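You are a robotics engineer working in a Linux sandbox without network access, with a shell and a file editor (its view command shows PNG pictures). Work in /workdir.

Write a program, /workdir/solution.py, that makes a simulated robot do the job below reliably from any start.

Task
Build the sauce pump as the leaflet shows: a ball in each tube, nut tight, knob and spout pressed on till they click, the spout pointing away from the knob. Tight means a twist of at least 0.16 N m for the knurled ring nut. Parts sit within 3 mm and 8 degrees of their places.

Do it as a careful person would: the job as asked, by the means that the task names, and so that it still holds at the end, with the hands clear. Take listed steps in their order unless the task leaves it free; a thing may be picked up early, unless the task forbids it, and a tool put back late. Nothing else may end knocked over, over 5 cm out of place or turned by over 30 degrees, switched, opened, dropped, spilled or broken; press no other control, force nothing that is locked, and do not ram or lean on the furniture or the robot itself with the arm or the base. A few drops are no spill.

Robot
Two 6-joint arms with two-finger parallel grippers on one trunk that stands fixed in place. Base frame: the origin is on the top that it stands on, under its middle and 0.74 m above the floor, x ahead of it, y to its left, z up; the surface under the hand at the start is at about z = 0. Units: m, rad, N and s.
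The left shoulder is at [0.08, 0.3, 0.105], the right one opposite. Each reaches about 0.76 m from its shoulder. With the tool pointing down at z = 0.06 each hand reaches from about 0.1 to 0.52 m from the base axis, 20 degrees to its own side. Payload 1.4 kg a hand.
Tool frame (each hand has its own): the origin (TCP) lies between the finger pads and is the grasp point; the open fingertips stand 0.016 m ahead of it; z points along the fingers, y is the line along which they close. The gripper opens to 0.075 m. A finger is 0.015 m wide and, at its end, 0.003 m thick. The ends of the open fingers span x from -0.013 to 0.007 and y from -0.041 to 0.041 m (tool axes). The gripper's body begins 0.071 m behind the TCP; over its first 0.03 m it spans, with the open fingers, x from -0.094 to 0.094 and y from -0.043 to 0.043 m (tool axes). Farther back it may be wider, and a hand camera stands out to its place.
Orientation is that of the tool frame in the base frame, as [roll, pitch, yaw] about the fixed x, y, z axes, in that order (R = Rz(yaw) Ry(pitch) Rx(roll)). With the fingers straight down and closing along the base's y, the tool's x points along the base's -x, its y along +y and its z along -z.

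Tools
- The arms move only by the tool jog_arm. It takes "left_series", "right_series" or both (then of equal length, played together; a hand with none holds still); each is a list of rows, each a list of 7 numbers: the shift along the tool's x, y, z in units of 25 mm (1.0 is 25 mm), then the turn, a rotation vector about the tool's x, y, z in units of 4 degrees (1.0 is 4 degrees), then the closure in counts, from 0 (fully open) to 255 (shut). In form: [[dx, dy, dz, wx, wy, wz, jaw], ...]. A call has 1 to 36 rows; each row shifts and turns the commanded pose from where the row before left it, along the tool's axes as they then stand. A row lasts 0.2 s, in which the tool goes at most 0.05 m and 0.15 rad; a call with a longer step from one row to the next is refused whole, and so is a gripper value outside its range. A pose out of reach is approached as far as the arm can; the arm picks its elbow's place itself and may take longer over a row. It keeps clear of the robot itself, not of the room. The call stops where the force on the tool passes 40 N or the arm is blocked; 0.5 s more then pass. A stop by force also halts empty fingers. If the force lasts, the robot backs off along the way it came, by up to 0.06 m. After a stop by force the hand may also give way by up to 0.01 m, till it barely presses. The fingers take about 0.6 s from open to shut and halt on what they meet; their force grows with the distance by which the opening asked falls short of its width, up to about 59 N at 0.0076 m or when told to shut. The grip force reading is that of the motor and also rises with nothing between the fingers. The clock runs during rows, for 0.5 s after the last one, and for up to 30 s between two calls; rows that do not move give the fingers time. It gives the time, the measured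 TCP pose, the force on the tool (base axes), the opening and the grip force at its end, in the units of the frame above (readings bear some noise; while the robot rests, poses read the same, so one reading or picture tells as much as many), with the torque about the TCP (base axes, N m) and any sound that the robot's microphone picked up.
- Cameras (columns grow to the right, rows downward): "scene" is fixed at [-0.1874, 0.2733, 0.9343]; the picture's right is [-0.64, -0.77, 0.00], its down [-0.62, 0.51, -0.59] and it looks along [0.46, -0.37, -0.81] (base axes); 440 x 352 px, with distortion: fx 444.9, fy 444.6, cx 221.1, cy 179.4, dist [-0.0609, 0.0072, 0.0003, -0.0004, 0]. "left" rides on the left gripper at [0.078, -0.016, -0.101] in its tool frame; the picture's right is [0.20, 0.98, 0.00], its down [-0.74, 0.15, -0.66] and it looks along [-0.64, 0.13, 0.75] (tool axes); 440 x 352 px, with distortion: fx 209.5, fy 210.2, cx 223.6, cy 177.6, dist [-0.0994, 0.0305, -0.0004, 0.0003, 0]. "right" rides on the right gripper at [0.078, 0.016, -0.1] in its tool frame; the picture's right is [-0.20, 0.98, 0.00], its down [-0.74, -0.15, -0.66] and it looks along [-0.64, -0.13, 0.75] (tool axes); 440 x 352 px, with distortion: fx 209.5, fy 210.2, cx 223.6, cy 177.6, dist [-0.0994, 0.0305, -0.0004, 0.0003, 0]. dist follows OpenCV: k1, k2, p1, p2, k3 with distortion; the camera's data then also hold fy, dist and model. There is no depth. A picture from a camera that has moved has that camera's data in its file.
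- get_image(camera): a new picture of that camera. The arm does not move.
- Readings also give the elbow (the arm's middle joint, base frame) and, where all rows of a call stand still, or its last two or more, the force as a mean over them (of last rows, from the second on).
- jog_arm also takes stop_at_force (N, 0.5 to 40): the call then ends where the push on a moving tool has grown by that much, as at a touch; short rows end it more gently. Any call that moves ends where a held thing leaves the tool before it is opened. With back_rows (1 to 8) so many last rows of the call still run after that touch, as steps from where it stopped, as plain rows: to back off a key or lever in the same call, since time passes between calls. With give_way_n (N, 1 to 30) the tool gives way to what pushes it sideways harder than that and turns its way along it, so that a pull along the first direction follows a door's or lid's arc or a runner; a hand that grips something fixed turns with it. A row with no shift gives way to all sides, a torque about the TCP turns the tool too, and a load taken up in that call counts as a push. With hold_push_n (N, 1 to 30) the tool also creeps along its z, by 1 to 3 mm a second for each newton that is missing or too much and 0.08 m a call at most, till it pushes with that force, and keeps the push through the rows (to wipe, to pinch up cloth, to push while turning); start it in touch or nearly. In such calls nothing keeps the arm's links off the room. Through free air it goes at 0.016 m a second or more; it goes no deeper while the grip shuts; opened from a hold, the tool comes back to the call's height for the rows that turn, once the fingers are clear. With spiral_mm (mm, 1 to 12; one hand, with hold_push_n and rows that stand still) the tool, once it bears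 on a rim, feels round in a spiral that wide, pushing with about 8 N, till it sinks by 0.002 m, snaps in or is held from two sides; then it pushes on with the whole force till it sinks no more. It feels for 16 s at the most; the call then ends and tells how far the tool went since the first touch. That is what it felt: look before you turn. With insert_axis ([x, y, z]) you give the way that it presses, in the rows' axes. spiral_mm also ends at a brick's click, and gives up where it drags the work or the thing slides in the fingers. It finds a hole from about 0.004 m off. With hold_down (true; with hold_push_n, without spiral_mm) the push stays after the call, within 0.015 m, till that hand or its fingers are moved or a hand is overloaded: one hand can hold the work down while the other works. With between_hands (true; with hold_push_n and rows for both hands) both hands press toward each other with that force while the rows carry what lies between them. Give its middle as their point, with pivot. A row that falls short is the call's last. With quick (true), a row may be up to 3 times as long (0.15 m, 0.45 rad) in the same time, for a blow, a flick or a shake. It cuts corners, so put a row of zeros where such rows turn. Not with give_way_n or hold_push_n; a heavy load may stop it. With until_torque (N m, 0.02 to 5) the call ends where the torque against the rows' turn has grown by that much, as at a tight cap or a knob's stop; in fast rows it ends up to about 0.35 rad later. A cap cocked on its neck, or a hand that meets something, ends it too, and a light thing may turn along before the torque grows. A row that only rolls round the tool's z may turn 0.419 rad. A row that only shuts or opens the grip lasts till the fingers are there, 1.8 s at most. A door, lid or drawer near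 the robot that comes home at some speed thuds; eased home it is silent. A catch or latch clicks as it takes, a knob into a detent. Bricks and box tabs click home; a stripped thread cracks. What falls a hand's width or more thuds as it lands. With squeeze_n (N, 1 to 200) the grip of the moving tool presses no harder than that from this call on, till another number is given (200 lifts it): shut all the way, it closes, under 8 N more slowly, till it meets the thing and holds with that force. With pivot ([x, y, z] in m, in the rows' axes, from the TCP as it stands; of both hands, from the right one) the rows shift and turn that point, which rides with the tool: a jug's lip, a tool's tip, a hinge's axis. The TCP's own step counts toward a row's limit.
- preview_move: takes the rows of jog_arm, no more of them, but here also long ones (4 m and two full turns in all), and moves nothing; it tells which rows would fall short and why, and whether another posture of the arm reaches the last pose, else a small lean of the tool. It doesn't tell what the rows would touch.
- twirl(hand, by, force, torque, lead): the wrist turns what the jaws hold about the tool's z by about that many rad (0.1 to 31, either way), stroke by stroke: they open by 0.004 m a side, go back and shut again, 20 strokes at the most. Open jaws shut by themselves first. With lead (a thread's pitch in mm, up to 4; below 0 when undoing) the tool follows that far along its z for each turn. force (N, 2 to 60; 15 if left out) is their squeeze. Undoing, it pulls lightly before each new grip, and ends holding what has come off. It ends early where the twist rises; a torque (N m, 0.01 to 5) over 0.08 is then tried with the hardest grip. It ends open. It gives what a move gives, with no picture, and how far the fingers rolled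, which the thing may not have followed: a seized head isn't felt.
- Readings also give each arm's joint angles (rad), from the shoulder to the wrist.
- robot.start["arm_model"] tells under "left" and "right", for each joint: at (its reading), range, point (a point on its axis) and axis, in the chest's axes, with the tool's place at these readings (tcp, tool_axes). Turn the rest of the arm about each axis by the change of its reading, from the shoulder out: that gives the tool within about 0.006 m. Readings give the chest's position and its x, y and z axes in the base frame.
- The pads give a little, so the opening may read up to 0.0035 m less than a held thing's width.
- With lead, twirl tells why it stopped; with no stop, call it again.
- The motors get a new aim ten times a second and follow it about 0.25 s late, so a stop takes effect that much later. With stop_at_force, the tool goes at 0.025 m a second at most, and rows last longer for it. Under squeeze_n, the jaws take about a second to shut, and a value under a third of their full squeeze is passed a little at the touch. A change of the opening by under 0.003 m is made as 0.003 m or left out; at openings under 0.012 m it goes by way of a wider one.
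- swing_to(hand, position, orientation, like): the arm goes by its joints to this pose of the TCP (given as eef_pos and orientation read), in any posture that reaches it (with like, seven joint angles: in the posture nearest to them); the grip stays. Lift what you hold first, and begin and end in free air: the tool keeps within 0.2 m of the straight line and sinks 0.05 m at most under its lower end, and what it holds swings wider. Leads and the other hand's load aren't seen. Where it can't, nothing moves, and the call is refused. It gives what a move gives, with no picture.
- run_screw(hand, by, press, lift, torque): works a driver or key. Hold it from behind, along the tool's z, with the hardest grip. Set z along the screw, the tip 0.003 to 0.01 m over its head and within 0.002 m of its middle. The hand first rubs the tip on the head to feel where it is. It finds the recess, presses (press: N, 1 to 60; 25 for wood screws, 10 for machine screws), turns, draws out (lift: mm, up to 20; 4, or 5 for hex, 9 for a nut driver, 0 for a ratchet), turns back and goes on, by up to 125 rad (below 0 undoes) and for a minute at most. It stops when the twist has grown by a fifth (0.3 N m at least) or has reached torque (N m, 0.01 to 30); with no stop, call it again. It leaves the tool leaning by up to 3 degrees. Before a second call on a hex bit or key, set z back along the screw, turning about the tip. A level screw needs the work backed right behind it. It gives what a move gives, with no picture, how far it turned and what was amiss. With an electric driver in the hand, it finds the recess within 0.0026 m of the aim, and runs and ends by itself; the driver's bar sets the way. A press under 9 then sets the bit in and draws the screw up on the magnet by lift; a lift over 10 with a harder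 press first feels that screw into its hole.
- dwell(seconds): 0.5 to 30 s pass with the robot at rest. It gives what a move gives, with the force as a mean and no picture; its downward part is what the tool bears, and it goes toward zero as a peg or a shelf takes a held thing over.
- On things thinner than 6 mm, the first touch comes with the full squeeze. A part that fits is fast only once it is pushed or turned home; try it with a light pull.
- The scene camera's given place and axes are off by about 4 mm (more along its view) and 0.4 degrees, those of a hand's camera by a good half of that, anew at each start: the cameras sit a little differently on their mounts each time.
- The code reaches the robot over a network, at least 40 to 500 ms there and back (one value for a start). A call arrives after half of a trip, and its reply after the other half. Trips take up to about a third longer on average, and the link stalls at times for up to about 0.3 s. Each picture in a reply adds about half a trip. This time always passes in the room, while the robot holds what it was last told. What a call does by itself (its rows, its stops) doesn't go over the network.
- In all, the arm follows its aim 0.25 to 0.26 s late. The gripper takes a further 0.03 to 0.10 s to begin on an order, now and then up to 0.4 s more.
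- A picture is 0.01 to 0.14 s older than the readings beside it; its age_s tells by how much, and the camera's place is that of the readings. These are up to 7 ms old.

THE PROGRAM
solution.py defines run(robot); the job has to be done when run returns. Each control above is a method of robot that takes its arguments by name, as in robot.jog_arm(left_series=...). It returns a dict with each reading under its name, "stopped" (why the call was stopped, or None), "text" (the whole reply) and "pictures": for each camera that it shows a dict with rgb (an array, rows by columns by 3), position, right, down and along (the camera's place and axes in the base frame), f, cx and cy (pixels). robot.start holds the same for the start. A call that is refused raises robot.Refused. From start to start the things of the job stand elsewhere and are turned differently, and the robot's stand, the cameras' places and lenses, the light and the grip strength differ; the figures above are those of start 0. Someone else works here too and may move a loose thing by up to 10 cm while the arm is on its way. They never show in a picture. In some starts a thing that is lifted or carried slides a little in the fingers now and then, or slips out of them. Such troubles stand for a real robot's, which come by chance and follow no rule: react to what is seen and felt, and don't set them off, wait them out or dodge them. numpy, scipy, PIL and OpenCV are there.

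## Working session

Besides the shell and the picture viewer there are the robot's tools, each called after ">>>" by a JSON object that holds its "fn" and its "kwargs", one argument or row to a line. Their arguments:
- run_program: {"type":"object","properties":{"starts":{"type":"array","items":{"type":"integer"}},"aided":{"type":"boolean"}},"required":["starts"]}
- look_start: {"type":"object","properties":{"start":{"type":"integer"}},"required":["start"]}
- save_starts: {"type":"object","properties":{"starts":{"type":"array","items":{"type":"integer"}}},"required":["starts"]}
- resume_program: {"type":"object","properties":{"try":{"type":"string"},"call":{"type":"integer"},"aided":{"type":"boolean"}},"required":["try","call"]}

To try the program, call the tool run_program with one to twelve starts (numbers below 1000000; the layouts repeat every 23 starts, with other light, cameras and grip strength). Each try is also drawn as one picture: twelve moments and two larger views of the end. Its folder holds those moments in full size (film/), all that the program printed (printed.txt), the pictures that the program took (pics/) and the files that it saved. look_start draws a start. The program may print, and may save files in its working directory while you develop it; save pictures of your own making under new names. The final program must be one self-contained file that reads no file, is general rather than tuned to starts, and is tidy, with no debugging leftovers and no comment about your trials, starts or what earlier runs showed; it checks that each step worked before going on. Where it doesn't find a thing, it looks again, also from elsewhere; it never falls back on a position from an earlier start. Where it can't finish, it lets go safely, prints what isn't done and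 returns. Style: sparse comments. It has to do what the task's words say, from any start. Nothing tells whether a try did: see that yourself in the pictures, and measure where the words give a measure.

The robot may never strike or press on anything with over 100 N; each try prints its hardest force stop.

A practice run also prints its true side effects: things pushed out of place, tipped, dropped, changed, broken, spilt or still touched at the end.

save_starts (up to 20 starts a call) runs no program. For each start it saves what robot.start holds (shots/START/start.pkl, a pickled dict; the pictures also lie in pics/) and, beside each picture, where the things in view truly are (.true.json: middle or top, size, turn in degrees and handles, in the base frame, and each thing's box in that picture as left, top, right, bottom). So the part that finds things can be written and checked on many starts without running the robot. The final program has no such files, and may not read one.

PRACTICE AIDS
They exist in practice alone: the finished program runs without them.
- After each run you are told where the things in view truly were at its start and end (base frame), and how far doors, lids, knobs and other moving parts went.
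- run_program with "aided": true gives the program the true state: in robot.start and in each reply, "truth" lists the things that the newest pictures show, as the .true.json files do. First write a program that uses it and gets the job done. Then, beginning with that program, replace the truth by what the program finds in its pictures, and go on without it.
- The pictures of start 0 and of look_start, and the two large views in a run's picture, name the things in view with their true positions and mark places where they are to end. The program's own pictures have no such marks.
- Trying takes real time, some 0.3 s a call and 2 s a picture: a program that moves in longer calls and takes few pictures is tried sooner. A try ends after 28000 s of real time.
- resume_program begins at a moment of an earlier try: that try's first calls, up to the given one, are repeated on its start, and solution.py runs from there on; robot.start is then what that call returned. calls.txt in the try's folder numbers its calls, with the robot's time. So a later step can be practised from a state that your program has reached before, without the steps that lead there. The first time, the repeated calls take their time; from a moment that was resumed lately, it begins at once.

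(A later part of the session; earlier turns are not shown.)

```bash
cd /workdir && cat src/40_arm.py src/50_view.py
```

```text
# ---------------------------------------------------------------- the arms

LINKS = np.array([0.02, 0.264, 0.245, 0.06, 0.074, 0.1663, 0.044])
LOW = np.array([-2.583, -1.535, 0.035, -1.535, 0.035, -2.059])
HIGH = np.array([3.019, 2.059, 3.054, 1.535, 3.106, 2.059])
STIFFNESS = np.array([80.0, 80, 80, 10, 10, 10])
FRICTION = np.array([5, 6, 9, -7, -6.5, 6.5]) / 1000  # as lag in rad; the signs make a shake cancel at the tool
SHAKE = np.geomspace(3.5, 1.5, 7) * (-1) ** np.arange(7)
SWEEP = np.array([0.4, 0.45, 0.4, 0.25, 0.2, 0.1])  # roughly how far the hand goes per rad of each joint
OPEN = 0.075

# How far the true arm may be from its readings. The last two change as it moves.
DOUBTS = dict(zero=[0.01, 0.015, 0.02, 0.06, 0.025, 0.035], flex=[0.002, 0.003, 0.01], play=[0.002] * 3 + [0.005] * 3,
              links=[0.0015] * 7, base=[0.02] * 3 + [0.015] * 3, mount=[0.002] * 3 + [0.003] * 3,
              drift=[0.002] * 3 + [0.003] * 3, slack=[0.001] * 3 + [0.003] * 3)
DOUBT = np.concatenate(list(DOUBTS.values()))
SLOT = {name: slice(end - len(v), end)
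        for (name, v), end in zip(DOUBTS.items(), np.cumsum([len(v) for v in DOUBTS.values()]))}

# Sections of a finger from its root to its tip: z, back and front x, thickness, gap to the pad's plane.
FINGER = np.array([[-66, -50, 13, 20, 3], [-55, -41, 7.8, 23.3, 3.5], [-18, -30.5, 7.8, 7.7, 0], [16, -7, 5.2, 2.3, 0]])


def finger_rings(swell):
    rings = capped([np.array([[f + swell, g, z], [f + swell, t + swell, z], [b - swell, min(t, 8) + swell, z],
                              [b - swell, 0, z]]) + [0, 0, swell] for z, b, f, t, g in FINGER])
    return rings, (rings * [1, -1, 1])[:, ::-1]


def finger_balls():
    balls = []
    for z in (14.5, 11, 7, 3, -1, -6, -11, -17, -24, -32, -41, -51, -60):
        back, front, thick = (np.interp(z, FINGER[:, 0], FINGER[:, k]) for k in (1, 2, 3))
        r = max(thick / 2, 1.5)
        back = min(back, -11)
        balls += [(x, r, z, r) for x in np.linspace(back + r, front - r, int((front - back) / (2 * r + 1)) + 1)]
    return np.array(balls) / 1000


FINGER_RINGS, FINGER_BALLS = finger_rings(0), finger_balls()
FINGERS, STOUT_FINGERS = ([Shape([rings]) for rings in finger_rings(swell)] for swell in (0, 1.2))
PALM = Shape([block((-94, -45, -104), (4, 45, -66)), block((-78, -34, -205), (-10, 34, -104)),
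              block((4, -32, -125), (94, 32, -88))])
PALM_BALLS = np.array([(x, y, z, 9) for x, y, z in grid(np.linspace(-87, -1, 6), np.linspace(-36, 36, 5), [-77, -95])
                       if z > -80 or abs(y) > 30 or abs(x + 44) > 40]
                      + [(-44, 0, z, 37) for z in (-120, -145, -170)]
                      + [(x, 0, -118, 12) for x in (5, 25, 45, 65)]) / 1000
LIMB = Shape([block((-36, -36, -30), (36, 36, 290))])


def chain(side, q, links=LINKS):
    """The frames of upper arm, forearm, wrist and tool at the joint angles q."""
    q, L = np.moveaxis(q, -1, 0), np.moveaxis(links, -1, 0)
    upper = shift(0.06, 0.3 * side, 0.105) @ about(2, -side * q[0]) @ shift(L[0]) @ about(1, q[1])
    fore = upper @ shift(z=L[1]) @ about(1, q[2])
    wrist = fore @ shift(-L[3], 0, L[2]) @ about(1, q[3])
    hand = wrist @ shift(z=L[4]) @ about(0, -side * (q[4] - np.pi / 2)) @ about(2, -side * q[5])
    return upper, fore, wrist, hand @ shift(L[6], 0, L[5])


def joints(side, T):
    """The joint angles at which the tool reads T; nan where it is out of reach."""
    w = put(T, np.array([-LINKS[6], 0, -LINKS[5]])) - [0.06, 0.3 * side, 0.105]
    heading = np.arctan2(w[..., 1], w[..., 0])
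    M = about(2, -heading) @ T
    pitch = (np.arctan2(M[..., 0, 2], M[..., 2, 2]) + np.pi / 4) % (2 * np.pi) - np.pi / 4
    swing = -np.arcsin(np.clip(M[..., 1, 2], -1, 1))
    roll = yaw(about(0, -swing) @ about(1, -pitch) @ M)
    x, h = size(w[..., :2]) - LINKS[0] - LINKS[4] * np.sin(pitch), w[..., 2] - LINKS[4] * np.cos(pitch)
    a, b = LINKS[1], np.hypot(LINKS[2], LINKS[3])
    bend = (x * x + h * h - a * a - b * b) / (2 * a * b)
    bend = np.arccos(np.where(abs(bend) < 1, bend, np.nan))
    q2 = np.arctan2(x, h) - np.arctan2(b * np.sin(bend), a + b * np.cos(bend))
    q3 = bend + np.arctan2(LINKS[3], LINKS[2])
    return np.stack([-side * heading, q2, q3, pitch - q2 - q3, np.pi / 2 - side * swing, -side * roll], -1)


def leeway(q):
    """How far the joints are from their stops, from a straight elbow and from a folded wrist."""
    room = np.minimum(q - LOW - [0, 0, 0.45, 0, 0.3, 0], HIGH - q - [0, 0, 0.2, 0, 0.3, 0]).min(-1)
    return np.nan_to_num(room, nan=-1.0)


def weight_torques(q):
    wrist = 1.5 * np.sin(q[..., 1:4].sum(-1)) * np.sin(q[..., 4])
    fore = q[..., 1] + q[..., 2]
    elbow = wrist + 4.6 * np.sin(fore) - 1.1 * np.cos(fore)
    return np.stack([elbow + 8 * np.sin(q[..., 1]), elbow, wrist], -1)


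def seen_pose(picture):
    axes = np.c_[picture["right"], picture["down"], picture["along"]]
    return pose(picture["position"], Rotation.from_matrix(axes).as_matrix())


class Arm:
    """One arm: its calibration, and a drive that makes up for the friction and softness of its joints."""

    def __init__(self, robot, name):
        self.robot, self.name, self.side = robot, name, 1.0 if name == "left" else -1.0
        self.errors = np.zeros(len(DOUBT))
        self.way, self.bias, self.travelled = np.zeros(6), np.zeros(6), np.zeros(6)
        self.held, self.jaw, self.heard, self.q = None, 0.0, "", None
        self.read(robot.start)
        self.goal = self.aim = self.q
        self.trail = []
        self.aim_known, self.usable, self.parked, self.first_view = False, False, False, None
        self.mount = inv(chain(self.side, self.q)[3]) @ seen_pose(robot.start["pictures"][name])

    def read(self, reply):
        turn = Rotation.from_euler("xyz", reply[self.name + "_orientation"]).as_matrix()
        self.now_at(joints(self.side, pose(reply[self.name + "_eef_pos"], turn)))
        self.width = reply[self.name + "_gripper_width"]
        self.listen(reply)

    def listen(self, reply):
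        self.heard += " ".join(line for line in reply["text"].splitlines() if line.startswith("heard"))

    def now_at(self, q):
        if self.q is not None:
            self.travelled += abs(q - self.q)
            self.way = np.clip(self.way + (q - self.q) / 0.005, -1, 1)
        self.q = q

    def frames(self, q, errors=None, way=0.0):
        e = self.errors if errors is None else errors
        true = q + e[..., SLOT["zero"]] + e[..., SLOT["drift"]] + e[..., SLOT["slack"]] + e[..., SLOT["play"]] * way
        true[..., 1:4] += e[..., SLOT["flex"]] * weight_torques(q)
        foot = shift(0.06, 0.3 * self.side)
        base = nudge(foot, e[..., SLOT["base"]]) @ inv(foot)
        return [base @ T for T in chain(self.side, true, LINKS + e[..., SLOT["links"]])]

    def tool(self, errors=None):
        return self.frames(self.q, errors, self.way)[3]

    def eye(self, errors=None):
        """The camera in the tool frame."""
        return nudge(self.mount, (self.errors if errors is None else errors)[..., SLOT["mount"]])

    def solve(self, T, exact=True, way=0.0):
        """The joint readings at which the tool truly is at T."""
        foot = shift(0.06, 0.3 * self.side)
        rough = foot @ inv(nudge(foot, self.errors[SLOT["base"]]))
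        want = joints(self.side, rough @ T)
        q = want - self.errors[SLOT["zero"]]
        for _ in range(2 * exact):
            q = q + want - joints(self.side, rough @ self.frames(q, way=way)[3])
        return q

    def balls(self, q, opening):
        """Spheres that cover the arm at the joint readings q: centres, radii and how many belong to the fingers."""
        upper, fore, wrist, tool = self.frames(q)
        finger = FINGER_BALLS + [0, opening / 2, 0, 0]
        hand = np.vstack([finger, finger * [1, -1, 1, 1], PALM_BALLS, [*put(self.mount, -0.009 * UP), 0.021]])
        along = np.linspace(0, 1, 7)[:, None]
        groups = [(tool, hand), (wrist, np.array([[0, 0, 0, 0.04], [0, 0, 0.04, 0.036], [0.045, 0, 0.074, 0.04]])),
                  (fore, along * [0, 0, 0.21, 0] + [-0.055, 0, 0.02, 0.038]),
                  (upper, along * [0, 0, 0.264, 0] + [0, 0, 0, 0.048])]
        centres = np.concatenate([put(T, b[:, :3]) for T, b in groups], -2)
        return centres, np.concatenate([b[:, 3] for _, b in groups]), 2 * len(finger)

    def opening(self):
        return OPEN * (1 - self.jaw / 255)

    def load(self):
        return None if self.held is None else put(self.held.T, self.held.kind.hull)

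    def fingers(self, shapes=FINGERS):
        return [(shape, shift(y=sign * self.width / 2)) for shape, sign in zip(shapes, (1, -1))]

    def solids(self):
        upper, fore, _, tool = self.frames(self.q, way=self.way)
        return ([(shape, tool @ T) for shape, T in self.fingers(STOUT_FINGERS)]
                + [(PALM, tool), (LIMB, upper), (LIMB, fore @ shift(-0.055))])

    def effort(self, q, force, point):
        """How far the joints' aims must lead for a force at a point of the tool frame."""
        P = put(chain(self.side, q[..., None, :] + np.vstack([np.zeros(6), np.eye(6) * 1e-5]))[3], point)
        return ((P[..., 1:, :] - P[..., :1, :]) * np.asarray(force)[..., None, :]).sum(-1) / 1e-5 / STIFFNESS

    def sag(self, q):
        if self.held is None:
            return self.bias
        kind = self.held.kind
        return self.bias + self.effort(q, UP * 9.8 * kind.mass, put(self.held.T, kind.shape.middle))

    def synchronise(self):
        """Learns the commanded pose by naming one. Only in free air."""
        T = chain(self.side, self.q + self.sag(self.q))[3]
        self.read(self.robot.swing_to(hand=self.name, position=T[:3, 3].tolist(),
                                      orientation=Rotation.from_matrix(T[:3, :3]).as_euler("xyz").tolist()))
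        self.aim, self.goal, self.aim_known = joints(self.side, T), self.q, True

    def send(self, aims, **options):
        aims = np.vstack([self.aim, np.clip(aims, LOW + 0.005, HIGH - 0.005)])
        T = chain(self.side, aims)[3]
        step = gap(T[:-1], T[1:])
        pieces = np.maximum(size(step[:, :3]) / 0.046, size(step[:, 3:]) / 0.14).astype(int) + 1
        aims = np.vstack([aims[:1]] + [np.linspace(a, b, n + 1)[1:] for a, b, n in zip(aims, aims[1:], pieces)])
        T = chain(self.side, aims)[3]
        rows = gap(np.eye(4), inv(T[:-1]) @ T[1:]) / np.repeat([0.025, np.radians(4)], 3)
        rows = np.c_[rows, np.full(len(rows), self.jaw)]
        for first in range(0, len(rows), 36):
            reply = self.robot.jog_arm(**{self.name + "_series": rows[first:first + 36].tolist()}, **options)
            self.read(reply)
            if reply["stopped"] or "out of reach" in reply["text"]:
                self.goal = self.aim = self.q
                self.aim_known = False
                raise Trouble(f"the {self.name} arm {reply['stopped'] or 'fell short'}")
        self.aim = aims[-1]

    def drive(self, path, lead=0.0, shake=0.0, settle=False):
        """Goes through the joint readings of path, one a row. A shake frees the joints of their friction."""
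        path = np.atleast_2d(path)
        if shake:
            extra = np.outer((-1) ** np.arange(len(path)), FRICTION) * shake
        else:
            extra = np.clip(np.diff(path, axis=0, prepend=self.goal[None]) / 0.001, -1, 1) * abs(FRICTION)
        aims = path + self.sag(path) + lead
        end = aims[-1] + np.outer(np.r_[SHAKE, 0] if settle else [0], FRICTION)
        self.goal = path[-1]
        self.trail.append(path)
        self.send(np.vstack([aims + extra, end if settle or shake else aims[-1] + extra[-1]]))
        if settle or shake:
            self.way = self.way / 2
            self.travelled += 0.005

    def line(self, T, step=0.012, start=None):
        """The joint readings that take the tool straight to T."""
        start = self.frames(self.goal)[3] if start is None else start
        x = gap(start, T)
        n = int(max(size(x[:3]), size(x[3:]) * 0.15) / step) + 1
        path = self.solve(nudge(start, np.linspace(0, 1, n + 1)[1:, None] * x))
        if (leeway(path) < -0.02).any():
            raise Trouble(f"the {self.name} arm does not reach")
        return path

    def reach(self, T, tolerance=0.001, step=0.012):
        """Goes straight to T, in free air, and makes up for what the joints fall short."""
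        self.drive(self.line(T, step), settle=True)
        for _ in range(3):
            short = self.solve(T, way=self.way) - self.q
            if size(gap(self.tool(), T)[:3]) < tolerance:
                break
            if size(gap(self.frames(self.q)[3], self.frames(self.q + self.bias + short)[3])[:3]) > 0.02:
                raise Trouble(f"the {self.name} hand meets something")
            self.bias = self.bias + 0.7 * short
            self.drive(self.goal, settle=True)

    def retrace(self):
        """Backs out to where the last long move ended."""
        if not self.aim_known:
            self.synchronise()
        if self.trail:
            path = np.vstack(self.trail)[::-1]
            path = path[np.flatnonzero(size((path - path[0]) * SWEEP) < 0.004)[-1]:]
            self.bias = self.bias / 2
            self.drive(np.vstack([path[:-1:2], path[-1]]))
        self.trail = []

    def set_jaw(self, opening, squeeze=None):
        self.jaw = float(np.clip(255 * (1 - opening / OPEN), 0, 255))
        self.send(np.tile(self.aim, (1 if squeeze is None else 2, 1)), **({"squeeze_n": squeeze} if squeeze else {}))


# ---------------------------------------------------------------- pictures

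ROWS = 250  # the gripper fills the rest of the picture
TAN = np.array([0.23, -0.09])  # how much redder and bluer than the table the board and the crock are


def pick(image, uv):
    flat = np.asarray(uv, np.float32).reshape(-1, 2)
    padded = np.resize(flat, (-(-len(flat) // 500) * 500, 2)).reshape(-1, 500, 2)
    values = cv2.remap(image, padded, None, cv2.INTER_LINEAR)
    return values.reshape(padded.size // 2, -1)[:len(flat)].reshape(*uv.shape[:-1], -1)


def doubled(n):
    """A direction without its sign."""
    return np.stack([n[..., 0] ** 2 - n[..., 1] ** 2, 2 * n[..., 0] * n[..., 1]], -1)


def chroma(rgb):
    tone = np.log(rgb.astype(np.float32) + 8)
    return tone - tone[..., 1:2] * np.float32([1, 0, 1])


def oddness(tone, light, sample):
    """In standard deviations, how far each pixel's colour is from those of the sample, under the light round it."""
    X = np.dstack([tone, light])[sample][::1 + sample.sum() // 4000]
    if len(X) < 60:
        return np.full(sample.shape, np.inf, np.float32)
    middle, S = np.median(X, 0), np.diag([0.06, 0.4, 0.06, 0.4]) ** 2
    for _ in range(3):
        usual = X[((X - middle) @ np.linalg.inv(S) * (X - middle)).sum(1) < 9]
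        middle, S = usual.mean(0), np.cov(usual.T) * 1.2 + np.diag([0.008, 0.07, 0.008, 0.02]) ** 2
    shade, slope = np.minimum(light - middle[3], 0.3), S[3, :3] / S[3, 3]
    S, slope[1] = S[:3, :3] - np.outer(slope, S[3, :3]), 1
    off = np.float32(tone - middle[:3] - shade[..., None] * slope)
    return np.sqrt(np.einsum("ijk,ijk->ij", off @ np.float32(np.linalg.inv(S)), off) / (1 + 3 * shade ** 2))


class View:
    """A picture of a hand camera. T is the camera's pose: x right, y down, z ahead."""

    def __init__(self, picture, arm, others):
        self.rgb = np.array(picture["rgb"][:ROWS], np.uint8)
        self.f = np.array([picture["f"], picture.get("fy", picture["f"])])
        self.c = np.array([picture["cx"], picture["cy"]])
        self.k = np.asarray(picture.get("dist", np.zeros(5)), float)
        self.arm, self.q, self.way, self.others = arm, arm.q, arm.way, others
        self.T = arm.tool() @ arm.eye()
        self.fingers = arm.fingers()
        self.matte = np.zeros(self.rgb.shape[:2], np.uint8)
        self.mask_fingers()

    def part_from_ground(self, table, board):
        """Sets the matte: how surely each pixel shows neither the table nor the board."""
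        tone = chroma(cv2.GaussianBlur(self.rgb, (0, 0), 0.8))
        light, hue = np.log(cv2.medianBlur(self.rgb[..., 1].copy(), 45) + np.float32(8)), (tone - table)[..., ::2]
        whole, slab, top = masks = np.zeros((3, *self.free.shape), np.uint8)
        height = BOARD.points[:, 2]
        for mask, part in zip(masks, (height < 1, height < 0.0101, abs(height - 0.01) < 1e-4)):
            self.cover(mask, put(inv(self.T) @ board, BOARD.points[part]), 1)
        whole, slab = (cv2.dilate(mask, np.ones((5, 5))) > 0 for mask in (whole, slab))
        top = cv2.erode(top, np.ones((5, 5))) > 0
        odd = np.where(top, np.inf, oddness(tone, light, self.free & ~whole & (size(hue) < 0.1)))
        if whole.any():
            wood = oddness(tone, light, self.free & top & (size(hue - TAN) < 0.15))
            mixed = size(hue - np.clip(hue @ TAN / (TAN @ TAN), 0, 1.3)[..., None] * TAN) / 0.025
            odd = np.min([odd, np.where(whole, wood, np.inf), np.where(slab & ~top, mixed, np.inf)], 0)
        self.matte = np.uint8(np.clip((odd - 2.5) / 3, 0, 1) * 255)

    def mask_fingers(self, rim=7):
        taken = np.ones(self.rgb.shape[:2], np.uint8)
        taken[3:-2, 4:-3] = 0
        for shape, T in self.fingers:
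            self.cover(taken, put(inv(self.arm.eye()) @ T, shape.P), rim, 1.4)
        self.free = taken == 0

    def cover(self, mask, P, rim, beyond=3.0):
        """Marks the hull of the points P, given in the camera's frame."""
        uv = self.lens(P[P[:, 2] > 0.01])
        uv = uv[(abs(uv - self.c) < beyond * self.c).all(1)]
        if len(uv):
            hull = cv2.convexHull(np.round(uv).astype(np.int32))
            cv2.fillConvexPoly(mask, hull, 1)
            cv2.polylines(mask, [hull], True, 1, rim)

    @functools.lru_cache(8)
    def slopes(self, layer):
        """Gradients and grain of a layer of the picture.

        "fine": as it is; "coarse": without thin lines; "filled": without the gaps between thin lines; or its "matte".
        """
        rgb = cv2.medianBlur(self.rgb, 5) if layer == "coarse" else self.rgb
        tone = np.dstack([self.matte / np.float32(900)] * 3) if layer == "matte" else np.log(rgb.astype(np.float32) + 25)
        if layer == "filled":
            tone = cv2.GaussianBlur(np.dstack([tone.mean(2), 4 * (tone[..., 0] - tone[..., 1])]), (0, 0), 0.8)
            disc = cv2.getStructuringElement(cv2.MORPH_ELLIPSE, (11, 11))
            tone = np.dstack([cv2.morphologyEx(tone, way, disc) for way in (cv2.MORPH_CLOSE, cv2.MORPH_OPEN)])
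        tone = cv2.GaussianBlur(tone, (0, 0), 0.7 if layer in ("fine", "coarse") else 1.2)
        gx, gy = (cv2.Sobel(tone, -1, *d, scale=0.125) for d in ((1, 0), (0, 1)))
        return gx, gy, 3 * float(np.sqrt(np.percentile((gx * gx + gy * gy)[::3, ::3].sum(2), 35))) + 0.009

    def edge_field(self, layer="fine"):
        """Direction and clearness of the edge at each pixel."""
        gx, gy, grain = self.slopes(layer)
        xx, yy, xy = (np.einsum("ijk,ijk->ij", a, b) for a, b in ((gx, gx), (gy, gy), (gx, gy)))
        return np.dstack([xx - yy, 2 * xy]) * (self.free / (xx + yy + grain ** 2))[..., None]

    def lens(self, Q):
        (k1, k2, p1, p2, _), (fx, fy), (cx, cy) = self.k.tolist(), self.f.tolist(), self.c.tolist()
        depth = np.maximum(Q[..., 2], 1e-3)
        x, y = Q[..., 0] / depth, Q[..., 1] / depth
        r2 = np.minimum(x * x + y * y, 4)
        bulge = 1 + (k1 + k2 * r2) * r2 + 2 * (p2 * x + p1 * y)
        return np.stack([(x * bulge + p2 * r2) * fx + cx, (y * bulge + p1 * r2) * fy + cy], -1)

    def rays(self, uv):
        matrix = np.array([[self.f[0], 0, self.c[0]], [0, self.f[1], self.c[1]], [0, 0, 1]])
        x = cv2.undistortPoints(np.array(uv, float)[:, None], matrix, self.k)[:, 0]
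        return np.c_[x, np.ones(len(x))] @ self.T[:3, :3].T

    def project(self, P):
        return self.lens((P - self.T[:3, 3]) @ self.T[:3, :3])

    def sees(self, uv):
        h, w = self.free.shape
        return self.free[np.clip(uv[..., 1] + 0.5, 0, h - 1).astype(int), np.clip(uv[..., 0] + 0.5, 0, w - 1).astype(int)]

    def hidden(self, P, others):
        hidden = np.zeros(len(P), bool)
        for shape, T in others:
            back = inv(T)
            hidden[~hidden] = shape.hides(put(back, self.T[:3, 3]), put(back, P[~hidden]))
        return hidden

    def visible_edges(self, shape, T, others):
        i = shape.edges(put(inv(T), self.T[:3, 3]))
        return i[~self.hidden(put(T, shape.P[i]), others + self.others)]

    def trace(self, shape, T, i):
        """For the edge points i: pixels, normals, lengths in pixels, and how a nudge moves them along the normals."""
        P = put(T, shape.P[i])
        uv = self.project(P)
        slope = (self.project(P[:, None] + np.eye(3) * 1e-5) - uv[:, None]) / 1e-5
        along = ((shape.tangent[i] @ T[:3, :3].T)[..., None] * slope).sum(1)
        n = unit(along[:, ::-1] * [-1, 1])
        g = (slope * n[:, None]).sum(2)
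        return uv, n, np.minimum(size(along) * shape.length[i], 4), np.c_[g, np.cross(P - T[:3, 3], g)]

    def seek(self, uv, n, reach, layer):
        """Along each normal, the offset of the likeliest edge and how clear that is."""
        s = np.arange(-reach - 0.5, reach + 0.6, 0.5)
        spots = (uv[:, None] + s[None, :, None] * n[:, None]).astype(np.float32)
        gx, gy, grain = self.slopes(layer)
        gx, gy = (cv2.remap(g, spots, None, cv2.INTER_CUBIC) for g in (gx, gy))
        across = ((gx * n[:, 0, None, None] + gy * n[:, 1, None, None]) ** 2).sum(2)
        along = (gx * gx + gy * gy).sum(2) - across
        e = np.sqrt(across)
        peak = (e[:, 1:-1] >= e[:, :-2]) & (e[:, 1:-1] > e[:, 2:]) & self.sees(spots[:, 1:-1])
        clear = (np.maximum(across - 3 * along, 0) / (across + grain ** 2))[:, 1:-1] * peak
        i, j = np.arange(len(uv)), (clear * e[:, 1:-1] ** 0.3 * np.exp(-(s[1:-1] / reach) ** 2)).argmax(1)
        a, b, c = e[i, j], e[i, j + 1], e[i, j + 2]
        return s[j + 1] + 0.25 * np.clip((a - c) / np.minimum(a - 2 * b + c, -1e-9), -1, 1), clear[i, j]

    def blob(self, uv, n, seen):
        """As seek does, for a small round thing that mirrors the table and so has no clear outline."""
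        start = centre = (uv.min(0) + uv.max(0)) / 2
        radius = size(uv - centre).mean()
        disc = grid(*[np.linspace(-1.8, 1.8, 19)] * 2)
        for _ in range(4):
            spots = centre + disc * radius
            shown = self.sees(spots)
            matte = pick(self.matte, spots)[:, 0] / 255 * shown
            weight = matte * np.clip(1.4 - size(disc), 0, 0.5)
            centre = centre + radius * weight @ disc / (weight.sum() + 1)
        clear = matte[size(disc) < 0.65].mean() - 0.7 * matte[size(disc) > 1.45].mean()
        clear = 0.7 * max(clear, 0) * shown[size(disc) < 1].mean() ** 3 * min(self.glint(centre, radius) / 0.25, 1)
        if clear < 0.3 and self.glint(start, radius) > 0.3:
            return np.zeros(seen.sum()), 0.2  # something is there, but in a shadow
        return n[seen] @ (centre - start), clear

    def glint(self, centre, radius):
        """How much the brightest small spot within a circle outshines what is round it."""
        patch = cv2.getRectSubPix(self.rgb[..., 1], (33, 33), tuple(np.clip(centre, 0, 2 * self.c).tolist()))
        spots = cv2.morphologyEx(cv2.GaussianBlur(np.log(patch + np.float32(12)), (0, 0), 0.6), cv2.MORPH_TOPHAT, np.ones((5, 5)))
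        return spots.ravel()[size(grid(*[np.arange(-16, 17)] * 2)) < 0.9 * radius + 1].max()

    def evidence(self, shape, T, i, reach):
        """Linear equations for the nudge that fits the edge points i: slopes, offsets, weights, length in view."""
        uv, n, length, J = self.trace(shape, T, i)
        seen = self.sees(uv)
        if not seen.any():
            return J[seen], length[seen], length[seen], 0.0
        if shape.layer == "matte":
            offset, clear = self.blob(uv, n, seen)
        else:
            offset, clear = self.seek(uv[seen], n[seen], reach, shape.layer)
        return J[seen], offset, clear * length[seen], length[seen].sum()


def search(items, edges, S):
    """The nudges, within their covariance S, that lay the items' edge points best on the pictures' edges."""
    picked, metric, total = [], np.zeros_like(S), 1e-9
    for k, ((view, shape, T, _), i) in enumerate(zip(items, edges)):
        uv, n, length, J = view.trace(shape, T, i)
        seen = length * view.sees(uv)
        metric[6 * k:6 * k + 6, 6 * k:6 * k + 6] = J.T @ (J * seen[:, None])
        total += seen.sum()
        picked.append((shape.P[i], doubled(n), length * (abs(uv - view.c) < view.c + 30).all(1)))
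    values, axes = np.linalg.eigh(S)
    root = axes * np.sqrt(np.maximum(values, 0))
    values, axes = np.linalg.eigh(root.T @ metric @ root / total)
    pixels, root = np.sqrt(values[values > 0.3]), root @ axes[:, values > 0.3]
    blur = size(pixels)
    if blur < 1.6:
        return np.zeros((len(items), 6)), blur
    share = 260 / (sum(length.sum() for _, _, length in picked) + 1e-9)
    chosen = [RANDOM.random(len(length)) < length * share for _, _, length in picked]
    coarse = blur > 4 and any(shape.radius > 0.2 for _, shape, _, _ in items)
    sources = [(view, "coarse" if coarse else shape.layer) for view, shape, _, _ in items]
    fields = {source: source[0].edge_field(source[1]) for source in set(sources)}
    z = RANDOM.normal(0, 1.25, (3000 if blur > 8 else 800, len(pixels)))
    for sigma, keep in ((6, 60), (4, 40), (2.5, 25), (1.6, 12), (1.0, 1)):
        if sigma > 0.75 * blur + 0.5:
            continue
        blurred = {source: cv2.GaussianBlur(field, (0, 0), sigma) for source, field in fields.items()}
        x, score = (z @ root.T).reshape(len(z), -1, 6), np.zeros(len(z))
        for k, ((view, _, T, _), (P, want, length), i) in enumerate(zip(items, picked, chosen)):
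            if i.any():
                uv = view.lens(put(inv(view.T) @ nudge(T, x[:, k]), P[i]))
                weight = np.maximum(length[i], 1 / share)[:, None] / total
                score += (pick(blurred[sources[k]], uv) * want[i] * weight).sum((1, 2)) * max(sigma, 1.5)
        best = z[np.argsort(0.006 * (z * z).sum(1) - score)[:keep]]
        step = np.minimum(0.5 * sigma / pixels, 0.4)
        z = np.vstack([best, best[RANDOM.integers(keep, size=500)] + RANDOM.normal(0, step, (500, len(step)))])
    return (root @ z[0]).reshape(-1, 6), blur


def fit(items, S):
    """Fits items (view, shape, pose, what may hide it) whose nudges have the joint covariance S.

    Returns for each its nudge, information matrix and vector, the share of its outline found, that outline's length
    in pixels, and lastly how many pixels the search had to span.
    """
    n = len(items)
    edges = [view.visible_edges(shape, T, others) for view, shape, T, others in items]
    x, blur = search(items, edges, S)
    H, g, traced = np.zeros((n, 6, 6)), np.zeros((n, 6)), np.zeros((n, 6))
    levers = [lever(-T[:3, :3] @ shape.middle) for _, shape, T, _ in items]
    flaws = np.array([G @ np.diag(np.repeat([0.0003, 0.003], 3) ** 2) @ G.T for G in levers])
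    for reach in (3, 2.5, 2, 1.5, 1.5) if blur > 0.8 else (2, 1.5, 1.5):
        rows = []
        for k, (view, shape, T, others) in enumerate(items):
            if size((x[k] - traced[k]) * np.repeat([1, 0.04], 3)) > 0.003:
                edges[k], traced[k] = view.visible_edges(shape, nudge(T, x[k]), others), x[k]
            J, offset, weight, length = view.evidence(shape, nudge(T, x[k]), edges[k], reach)
            rows.append((J, offset + J @ x[k], weight, length))
        for _ in range(4):
            for k, (J, offset, weight, _) in enumerate(rows):
                w = 0.6 * weight / (1 + ((J @ x[k] - offset) * 2.5 / reach) ** 2) ** 2
                H[k], g[k] = J.T @ (J * w[:, None]), J.T @ (w * offset)
            damp = np.linalg.inv(np.eye(6) + H @ flaws)
            H, g = damp @ H, (damp @ g[..., None])[..., 0]
            x = (S @ np.linalg.solve(np.eye(6 * n) + block_diag(*H) @ S, g.ravel())).reshape(n, 6)
    found = np.array([(weight * np.exp(-(J @ y - offset) ** 2)).sum() for y, (J, offset, weight, _) in zip(x, rows)])
    length = np.array([row[3] for row in rows])
    return x, H, g, found / np.maximum(length, 1), length, blur
```

```bash
cd /workdir && cat src/60_belief.py src/70_room.py
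```

```text
# ---------------------------------------------------------------- what is known

def doubt(T, spans, point=None):
    """The covariance of a nudge of T, from spans along and about the axes through a point."""
    G = np.eye(6) if point is None else lever(T[:3, 3] - point)
    return G @ np.diag(np.square(spans)) @ G.T


def resting(across, turn=0.0):
    return [across, across, 0.0002, 0.002, 0.002, turn]


class Belief:
    """A Kalman filter over the errors of both arms and the poses of all things."""

    def __init__(self, robot):
        self.robot, self.things = robot, []
        self.arms = [Arm(robot, "left"), Arm(robot, "right")]
        self.slots = {arm: np.arange(len(DOUBT)) + k * len(DOUBT) for k, arm in enumerate(self.arms)}
        self.P = np.diag(np.tile(DOUBT, 2) ** 2)
        for arm in self.arms:
            self.update(self.arm_slopes(arm)[0][:3], np.eye(3) / 0.005 ** 2, np.zeros(3))
        self.unlearned = self.P.copy()

    def other(self, arm):
        return self.arms[arm is self.arms[0]]

    def add(self, kind, T, spans):
        thing = Thing(kind, T)
        self.slots[thing] = np.arange(6) + len(self.P)
        self.P = np.pad(self.P, (0, 6))
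        self.things.append(thing)
        self.reset(thing, T, spans)
        return thing

    def reset(self, thing, T, spans, point=None):
        i = self.slots[thing]
        thing.T, self.P[i], self.P[:, i] = T, 0, 0
        self.P[np.ix_(i, i)] = doubt(T, spans, point)

    def loosen(self, things, spans, point=None):
        """Allows for the things having moved as one."""
        point = things[0].T[:3, 3] if point is None else point
        i = np.concatenate([self.slots[t] for t in things])
        G = np.vstack([lever(t.T[:3, 3] - point) for t in things])
        self.P[np.ix_(i, i)] += G @ np.diag(np.square(spans)) @ G.T

    def age(self, arm):
        """The errors that go with an arm's posture fade as it moves."""
        for name, far in (("drift", size(arm.travelled) / 0.8), ("slack", arm.travelled / 0.006)):
            i, keep = self.slots[arm][SLOT[name]], np.exp(-far) * np.ones(6)
            arm.errors[SLOT[name]] *= keep
            self.P[i] *= keep[:, None]
            self.P[:, i] *= keep
            self.P[i, i] += (1 - keep ** 2) * DOUBT[SLOT[name]] ** 2
        arm.travelled = np.zeros(6)

    def arm_slopes(self, arm):
        """How the state nudges an arm's tool and its camera."""
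        errors = arm.errors + np.vstack([np.zeros(len(DOUBT)), np.eye(len(DOUBT)) * 1e-5])
        tool = arm.tool(errors)
        slopes = np.zeros((2, 6, len(self.P)))
        for A, T in zip(slopes, (tool, tool @ arm.eye(errors))):
            A[:, self.slots[arm]] = gap(T[0], T[1:]).T / 1e-5
        return slopes

    def slopes(self, thing):
        A = np.zeros((6, len(self.P)))
        if thing.hand is None:
            A[:, self.slots[thing]] = np.eye(6)
            return A
        R = thing.hand.tool()[:3, :3]
        A[:, self.slots[thing]] = np.kron(np.eye(2), R)
        return A + lever(R @ thing.T[:3, 3]) @ self.arm_slopes(thing.hand)[0]

    def update(self, A, H, g):
        cross = self.P @ A.T
        gain = cross @ np.linalg.inv(np.eye(len(A)) + H @ A @ cross)
        self.P -= gain @ H @ cross.T
        self.P = (self.P + self.P.T) / 2
        x = gain @ g
        for arm in self.arms:
            arm.errors += x[self.slots[arm]]
        for thing in self.things:
            thing.T = nudge(thing.T, x[self.slots[thing]])

    def photograph(self, arm):
        reply = self.robot.get_image(camera=arm.name)
        picture = reply["pictures"][arm.name]
        arm.listen(reply)
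        arm.now_at(joints(arm.side, seen_pose(picture) @ inv(arm.mount)))
        for each in self.arms:
            self.age(each)
        return View(picture, arm, self.other(arm).solids())

    def unlearn(self):
        self.P = np.pad(self.unlearned, (0, len(self.P) - len(self.unlearned)))
        for arm in self.arms:
            arm.errors = np.zeros(len(DOUBT))
            if arm.usable:
                self.sight_fingers(arm.first_view)

    def sight_fingers(self, view):
        """Finds from the fingers' outlines how the camera sits on its mount."""
        arm, camera = view.arm, view.T
        pair = Shape([put(shift(y=T[1, 3] * 1000), rings) for rings, (_, T) in zip(FINGER_RINGS, view.fingers)])
        pair.sharp[:] = False
        view.T, view.free, others, view.others = arm.eye(), np.ones_like(view.free), view.others, []
        view.free[ROWS - 16:] = False
        A = np.zeros((6, len(self.P)))
        A[:, self.slots[arm][SLOT["mount"]]] = -lever(-view.T[:3, 3])
        _, H, g, support, _, _ = fit([(view, pair, np.eye(4), [])], A @ self.P @ A.T)
        if support[0] > 0.3:
            self.update(A, H[0], g[0])
        view.T, view.others = camera, others
        view.mask_fingers()

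    def observe(self, view, things, sure=False):
        """Measures things in the arm's present view. Tells which are there and which are plainly not.

        If they are sure to be there, it searches harder and takes the best fit.
        """
        arm, solids = view.arm, {t: (t.kind.shape, t.where()) for t in self.things}
        view.T, view.found = arm.tool() @ arm.eye(), 0.0
        things = [t for t in things if view.sees(view.project(put(t.where(), t.kind.hull))).mean() > 0.1
                  and size(t.where()[:3, 3] - view.T[:3, 3]) < 0.25 + 12 * t.kind.shape.radius]
        if not things:
            return {}
        camera = self.arm_slopes(arm)[1]
        A = np.array([self.slopes(t) - lever(t.where()[:3, 3] - view.T[:3, 3]) @ camera for t in things])
        items = [(view, *solids[t], [solids[other] for other in solids if other is not t]) for t in things]
        fits = [fit(items, np.vstack(A) @ self.P @ np.vstack(A).T) for _ in range(5 if sure else 1)]
        _, H, g, support, length, blur = max(fits, key=lambda each: (each[3] - 0.15) @ each[4])
        good = (support > [t.kind.least for t in things]) & (length > 20)
        if blur > 5 and not sure and (support * length)[good].sum() < 0.35 * length.sum() + 7 * blur:
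            good[:] = False
        if good.any():
            self.update(np.vstack(A[good]), block_diag(*H[good]), g[good].ravel())
            view.T, view.found = arm.tool() @ arm.eye(), (support ** 2 * length)[good].sum()
        verdicts = {}
        for thing, ok, share, shown in zip(things, good, support, length):
            far = size(put(thing.where(), thing.kind.shape.middle) - view.T[:3, 3])
            plain = shown > min(650 * thing.kind.shape.radius / far, 200) and far < 0.28 + 2 * thing.kind.shape.radius
            if ok or (plain and share < 0.5 * thing.kind.least):
                verdicts[thing] = bool(ok)
        return verdicts

    def review(self, views):
        """Measures all things in earlier views. Returns those that showed."""
        shown = set()
        for view in views:
            arm = view.arm
            now = arm.q, arm.way
            arm.now_at(view.q)
            arm.way = view.way
            self.age(arm)
            shown |= {thing for thing, there in self.observe(view, self.things).items() if there}
            arm.now_at(now[0])
            arm.way = now[1]
        return shown

    def calibrate(self, views):
        """Fits the arms and the standing things anew to the views, in several orders, and keeps the best outcome."""
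        outcomes, poses = [], [t.T for t in self.things]
        shown = np.array([sum(v.sees(v.project(put(t.T, t.kind.hull))).mean() for t in self.things) for v in views])
        for attempt in range(4):
            self.unlearn()
            for thing, T in zip(self.things, poses):
                self.reset(thing, T, resting(0.02, 0.07 * (not thing.kind.lathed)))
            order = [views[i] for i in np.argsort(-shown * RANDOM.uniform(1 - 0.3 * attempt, 1, len(views)))]
            self.review(order)
            self.review([view for view in order if not view.found] + order[:4])
            outcomes.append((sum(v.found for v in views), self.P, [a.errors for a in self.arms], [t.T for t in self.things]))
        _, self.P, errors, poses = max(outcomes, key=lambda outcome: outcome[0])
        for arm, each in zip(self.arms, errors):
            arm.errors = each
        for thing, T in zip(self.things, poses):
            thing.T = T
        self.review(views)


# ---------------------------------------------------------------- moving about

POLE = np.array([[0, 0, 0.01, 0.062], [0, 0, 0.05, 0.045]]
                + [[0.015 - 0.3 * z, 0, z, 0.028] for z in np.arange(0.08, 0.66, 0.03)])
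TALLEST = 0.135


class Room(Belief):
    """Plans moves that keep clear of the things, the furniture and the robot."""

    def all_of(self, kind):
        return [t for t in self.things if t.kind is kind]

    def before_wall(self, P):
        """How far the points are in front of the leaflet's prop, behind which nothing is known."""
        room = np.ones(P.shape[:-1])
        for leaflet in self.all_of(LEAFLET):
            room = 0.09 - (P - leaflet.T[:3, 3]) @ leaflet.T[:3, 1]
        return room

    def ground(self, P):
        height = np.zeros(P.shape[:-1])
        for board in self.all_of(BOARD):
            height += 0.01 * (abs((P - board.T[:3, 3]) @ board.T[:3, :2]) < [0.127, 0.072]).all(-1)
        return height

    def obstacles(self, arm, skip=(), parked=False):
        """A function that gives the clearance of the arm and its load at rows of joint readings."""
        points = [put(t.T, t.kind.points) for t in self.things if t.hand is None and t not in skip]
        tree = cKDTree(np.vstack(points + [[[0, 0, -1]]]), balanced_tree=False)
        other = self.other(arm)
        robot = [POLE] + [[[0.06, 0.3 * a.side, z, 0.05] for z in (0.02, 0.06)] for a in self.arms]
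        if not (parked and other.usable):
            centres, radii, fingers = other.balls(other.q, other.width)
            robot.append(np.c_[centres, np.maximum(radii, 0.01) + 0.025][np.r_[:fingers:9, fingers:len(radii)]])
        robot = np.vstack(robot)
        robot_tree = cKDTree(robot[:, :3])

        def clearance(q, opening=None, load=None, floor=0.0, tips=0.0):
            """floor: a height to stay above. tips: how much nearer to the ground the fingers may come."""
            centres, radii, fingers = arm.balls(q, max(arm.width, arm.opening()) if opening is None else opening)
            is_finger = np.arange(len(radii)) < fingers
            radii = radii + 0.004 * ~is_finger
            shoulder = size(centres[:, -7:, None] - centres[:, None, [0, fingers // 2, -18]]).min((1, 2)) - 0.08
            height = centres[..., 2] - np.maximum(self.ground(centres) - tips * is_finger, np.c_[floor] - tips)
            if load is not None:
                carried = put(arm.frames(q)[3], load)
                centres, radii = np.concatenate([carried, centres], 1), np.r_[np.full(len(load), 0.002), radii]
                height = np.c_[carried[..., 2] - 0.5 * np.c_[floor], height]
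            room = np.minimum(tree.query(centres, distance_upper_bound=0.08)[0], self.before_wall(centres))
            far, i = robot_tree.query(centres[:, :-7], 2, distance_upper_bound=0.15)
            far = (far - np.r_[robot[:, 3], 0][i]).min(2) - 0.008
            room[:, :-7] = np.minimum(room[:, :-7], np.minimum(far, height[:, :-7]))
            return np.minimum((room - radii).min(1), shoulder)

        return clearance

    def route(self, arm, goal):
        """The corners of a short free way through random postures. Away from its ends it stays above all parts."""
        clearance, load = self.obstacles(arm), arm.load()
        nodes = ends = np.array([arm.goal, goal])
        at_ends, tools = clearance(ends, load=load) - 0.002, arm.frames(ends)[3]
        lowest = put(tools, np.zeros((1, 3)) if load is None else load)[..., 2].min(1)

        def margins(q):
            """The clearance at each of the joint readings, unless their nearness to an end excuses it."""
            away = size((arm.frames(q)[3][:, None, :3, 3] - tools[:, :3, 3])[..., :2])
            room = clearance(q, load=load, floor=np.clip((lowest - 0.1 + 1.2 * away).min(1), 0, TALLEST - 0.01))
            room[room >= (at_ends + 0.15 * size((q[:, None] - ends) * SWEEP)).min(1)] = np.inf
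            return np.where(leeway(q) > min(0.02, leeway(ends).min() - 0.01), room, -1)

        def least(a, b):
            q = np.linspace(a, b, int(size((b - a) * SWEEP) / 0.012) + 4)
            rough = margins(q[np.r_[2:len(q):7, -3]]).min()
            return rough if rough < 0.008 else margins(q).min()

        tested = {}
        for stray, margin in ((0, 0.018), (0.12, 0.018), (0.25, 0.015), (0.45, 0.012), (0.3, 0.009), (0.8, 0.009)):
            mix = np.clip(RANDOM.uniform(-0.4, 1.4, (90, 1)), 0, 1)
            q = ends[0] + mix * (ends[1] - ends[0]) + stray * RANDOM.normal([0, -0.9, 0, 0, 0, 0], 0.7, (90, 6))
            if not stray:
                leaned = ends[:, None] - np.outer([0.12, 0.25, 0.45], [0, 1, 0, -0.2, 0, 0])
                q = np.hstack([leaned, arm.solve(shift(z=np.array([0.03, 0.07, 0.12])) @ tools[:, None])]).reshape(-1, 6)
                q = q[np.isfinite(q).all(1)]
            nodes = np.vstack([nodes, q[margins(q) > margin][:18]])
            cost = size((nodes[:, None] - nodes) * SWEEP) + 0.03
            for (a, b), room in tested.items():
                cost[a, b] = cost[b, a] = cost[a, b] * (room > margin)
            for _ in range(130):
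                before, way = dijkstra(cost, indices=0, return_predecessors=True)[1], [1]
                if before[1] < 0:
                    break
                while way[0]:
                    way.insert(0, before[way[0]])
                for a, b in sorted(zip(way, way[1:]), key=min):
                    if (a, b) not in tested:
                        tested[a, b] = least(nodes[a], nodes[b])
                    if tested[a, b] <= margin:
                        cost[a, b] = cost[b, a] = 0
                        break
                else:
                    return nodes[way]
        raise Trouble(f"the {arm.name} arm finds no free way")

    def travel(self, arm, goal, settle=False):
        if not arm.aim_known:
            arm.synchronise()
        corners, path = self.route(arm, goal), []
        speed = 1.0 if arm.held is None else 0.7
        for a, b in zip(corners, corners[1:]):
            rows = int(max(size((b - a) * SWEEP) / 0.05, size(b - a) / 0.15) / speed) + 1
            t = np.linspace(0, 1, rows + 2)[1:]
            path.append(a + np.outer(t - np.sin(2 * np.pi * t) / 14, b - a))
        arm.parked, arm.bias = False, arm.bias / 2
        arm.trail = []
        try:
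            arm.drive(np.vstack(path), settle=settle)
        finally:
            arm.trail = [arm.goal[None]]

    def park(self, arm):
        if arm.usable and not arm.parked:
            q = np.array([self.stance(arm, heading) for heading in (-0.4, 0, 0.4, 0.8)])
            self.travel(arm, q[self.first_clear(arm, q, 0.03) or 0])
            arm.parked = True

    def outlooks(self, arm, targets, near, far, n=1500):
        """Random joint readings that put one of the targets into the clear part of the picture, and the cameras."""
        targets = targets[RANDOM.integers(len(targets), size=n)]
        heading = np.arctan2(targets[:, 1] - 0.3 * arm.side, targets[:, 0] - 0.06)
        a = RANDOM.uniform([-0.7, 1.6, -1, -2], [0.7, 3.3, 1, 2], (n, 4)).T
        camera = about(2, heading + a[0]) @ about(1, a[1]) @ about(0, a[2]) @ about(2, a[3]) @ arm.eye()
        spot = unit(RANDOM.uniform([-0.3, -0.6, 1], [0.3, -0.35, 1], (n, 3))) * RANDOM.uniform(near, far, (n, 1))
        camera[:, :3, 3] = targets - (camera[:, :3, :3] @ spot[..., None])[..., 0]
        q = arm.solve(camera @ inv(arm.eye()), exact=False)
        good = leeway(q) > 0.06
        return q[good], camera[good]

    def first_clear(self, arm, q, margin, floor=0.0):
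        """The index of the first of the joint readings that has this margin, with the other arm parked."""
        clearance = self.obstacles(arm, parked=True)
        for first in range(0, min(len(q), 200), 20):
            good = np.flatnonzero(clearance(q[first:first + 20], load=arm.load(), floor=floor) > margin)
            if len(good):
                return first + good[0]
        return None

    def stance(self, arm, heading, tilt=0.45, reach=0.2, height=0.25):
        """A posture with the hand drawn in over the arm's foot; a positive heading is toward the middle."""
        T = shift(0.06, 0.3 * arm.side) @ about(2, -arm.side * heading) @ shift(reach, 0, height) @ about(1, np.pi - tilt)
        return joints(arm.side, T)
```

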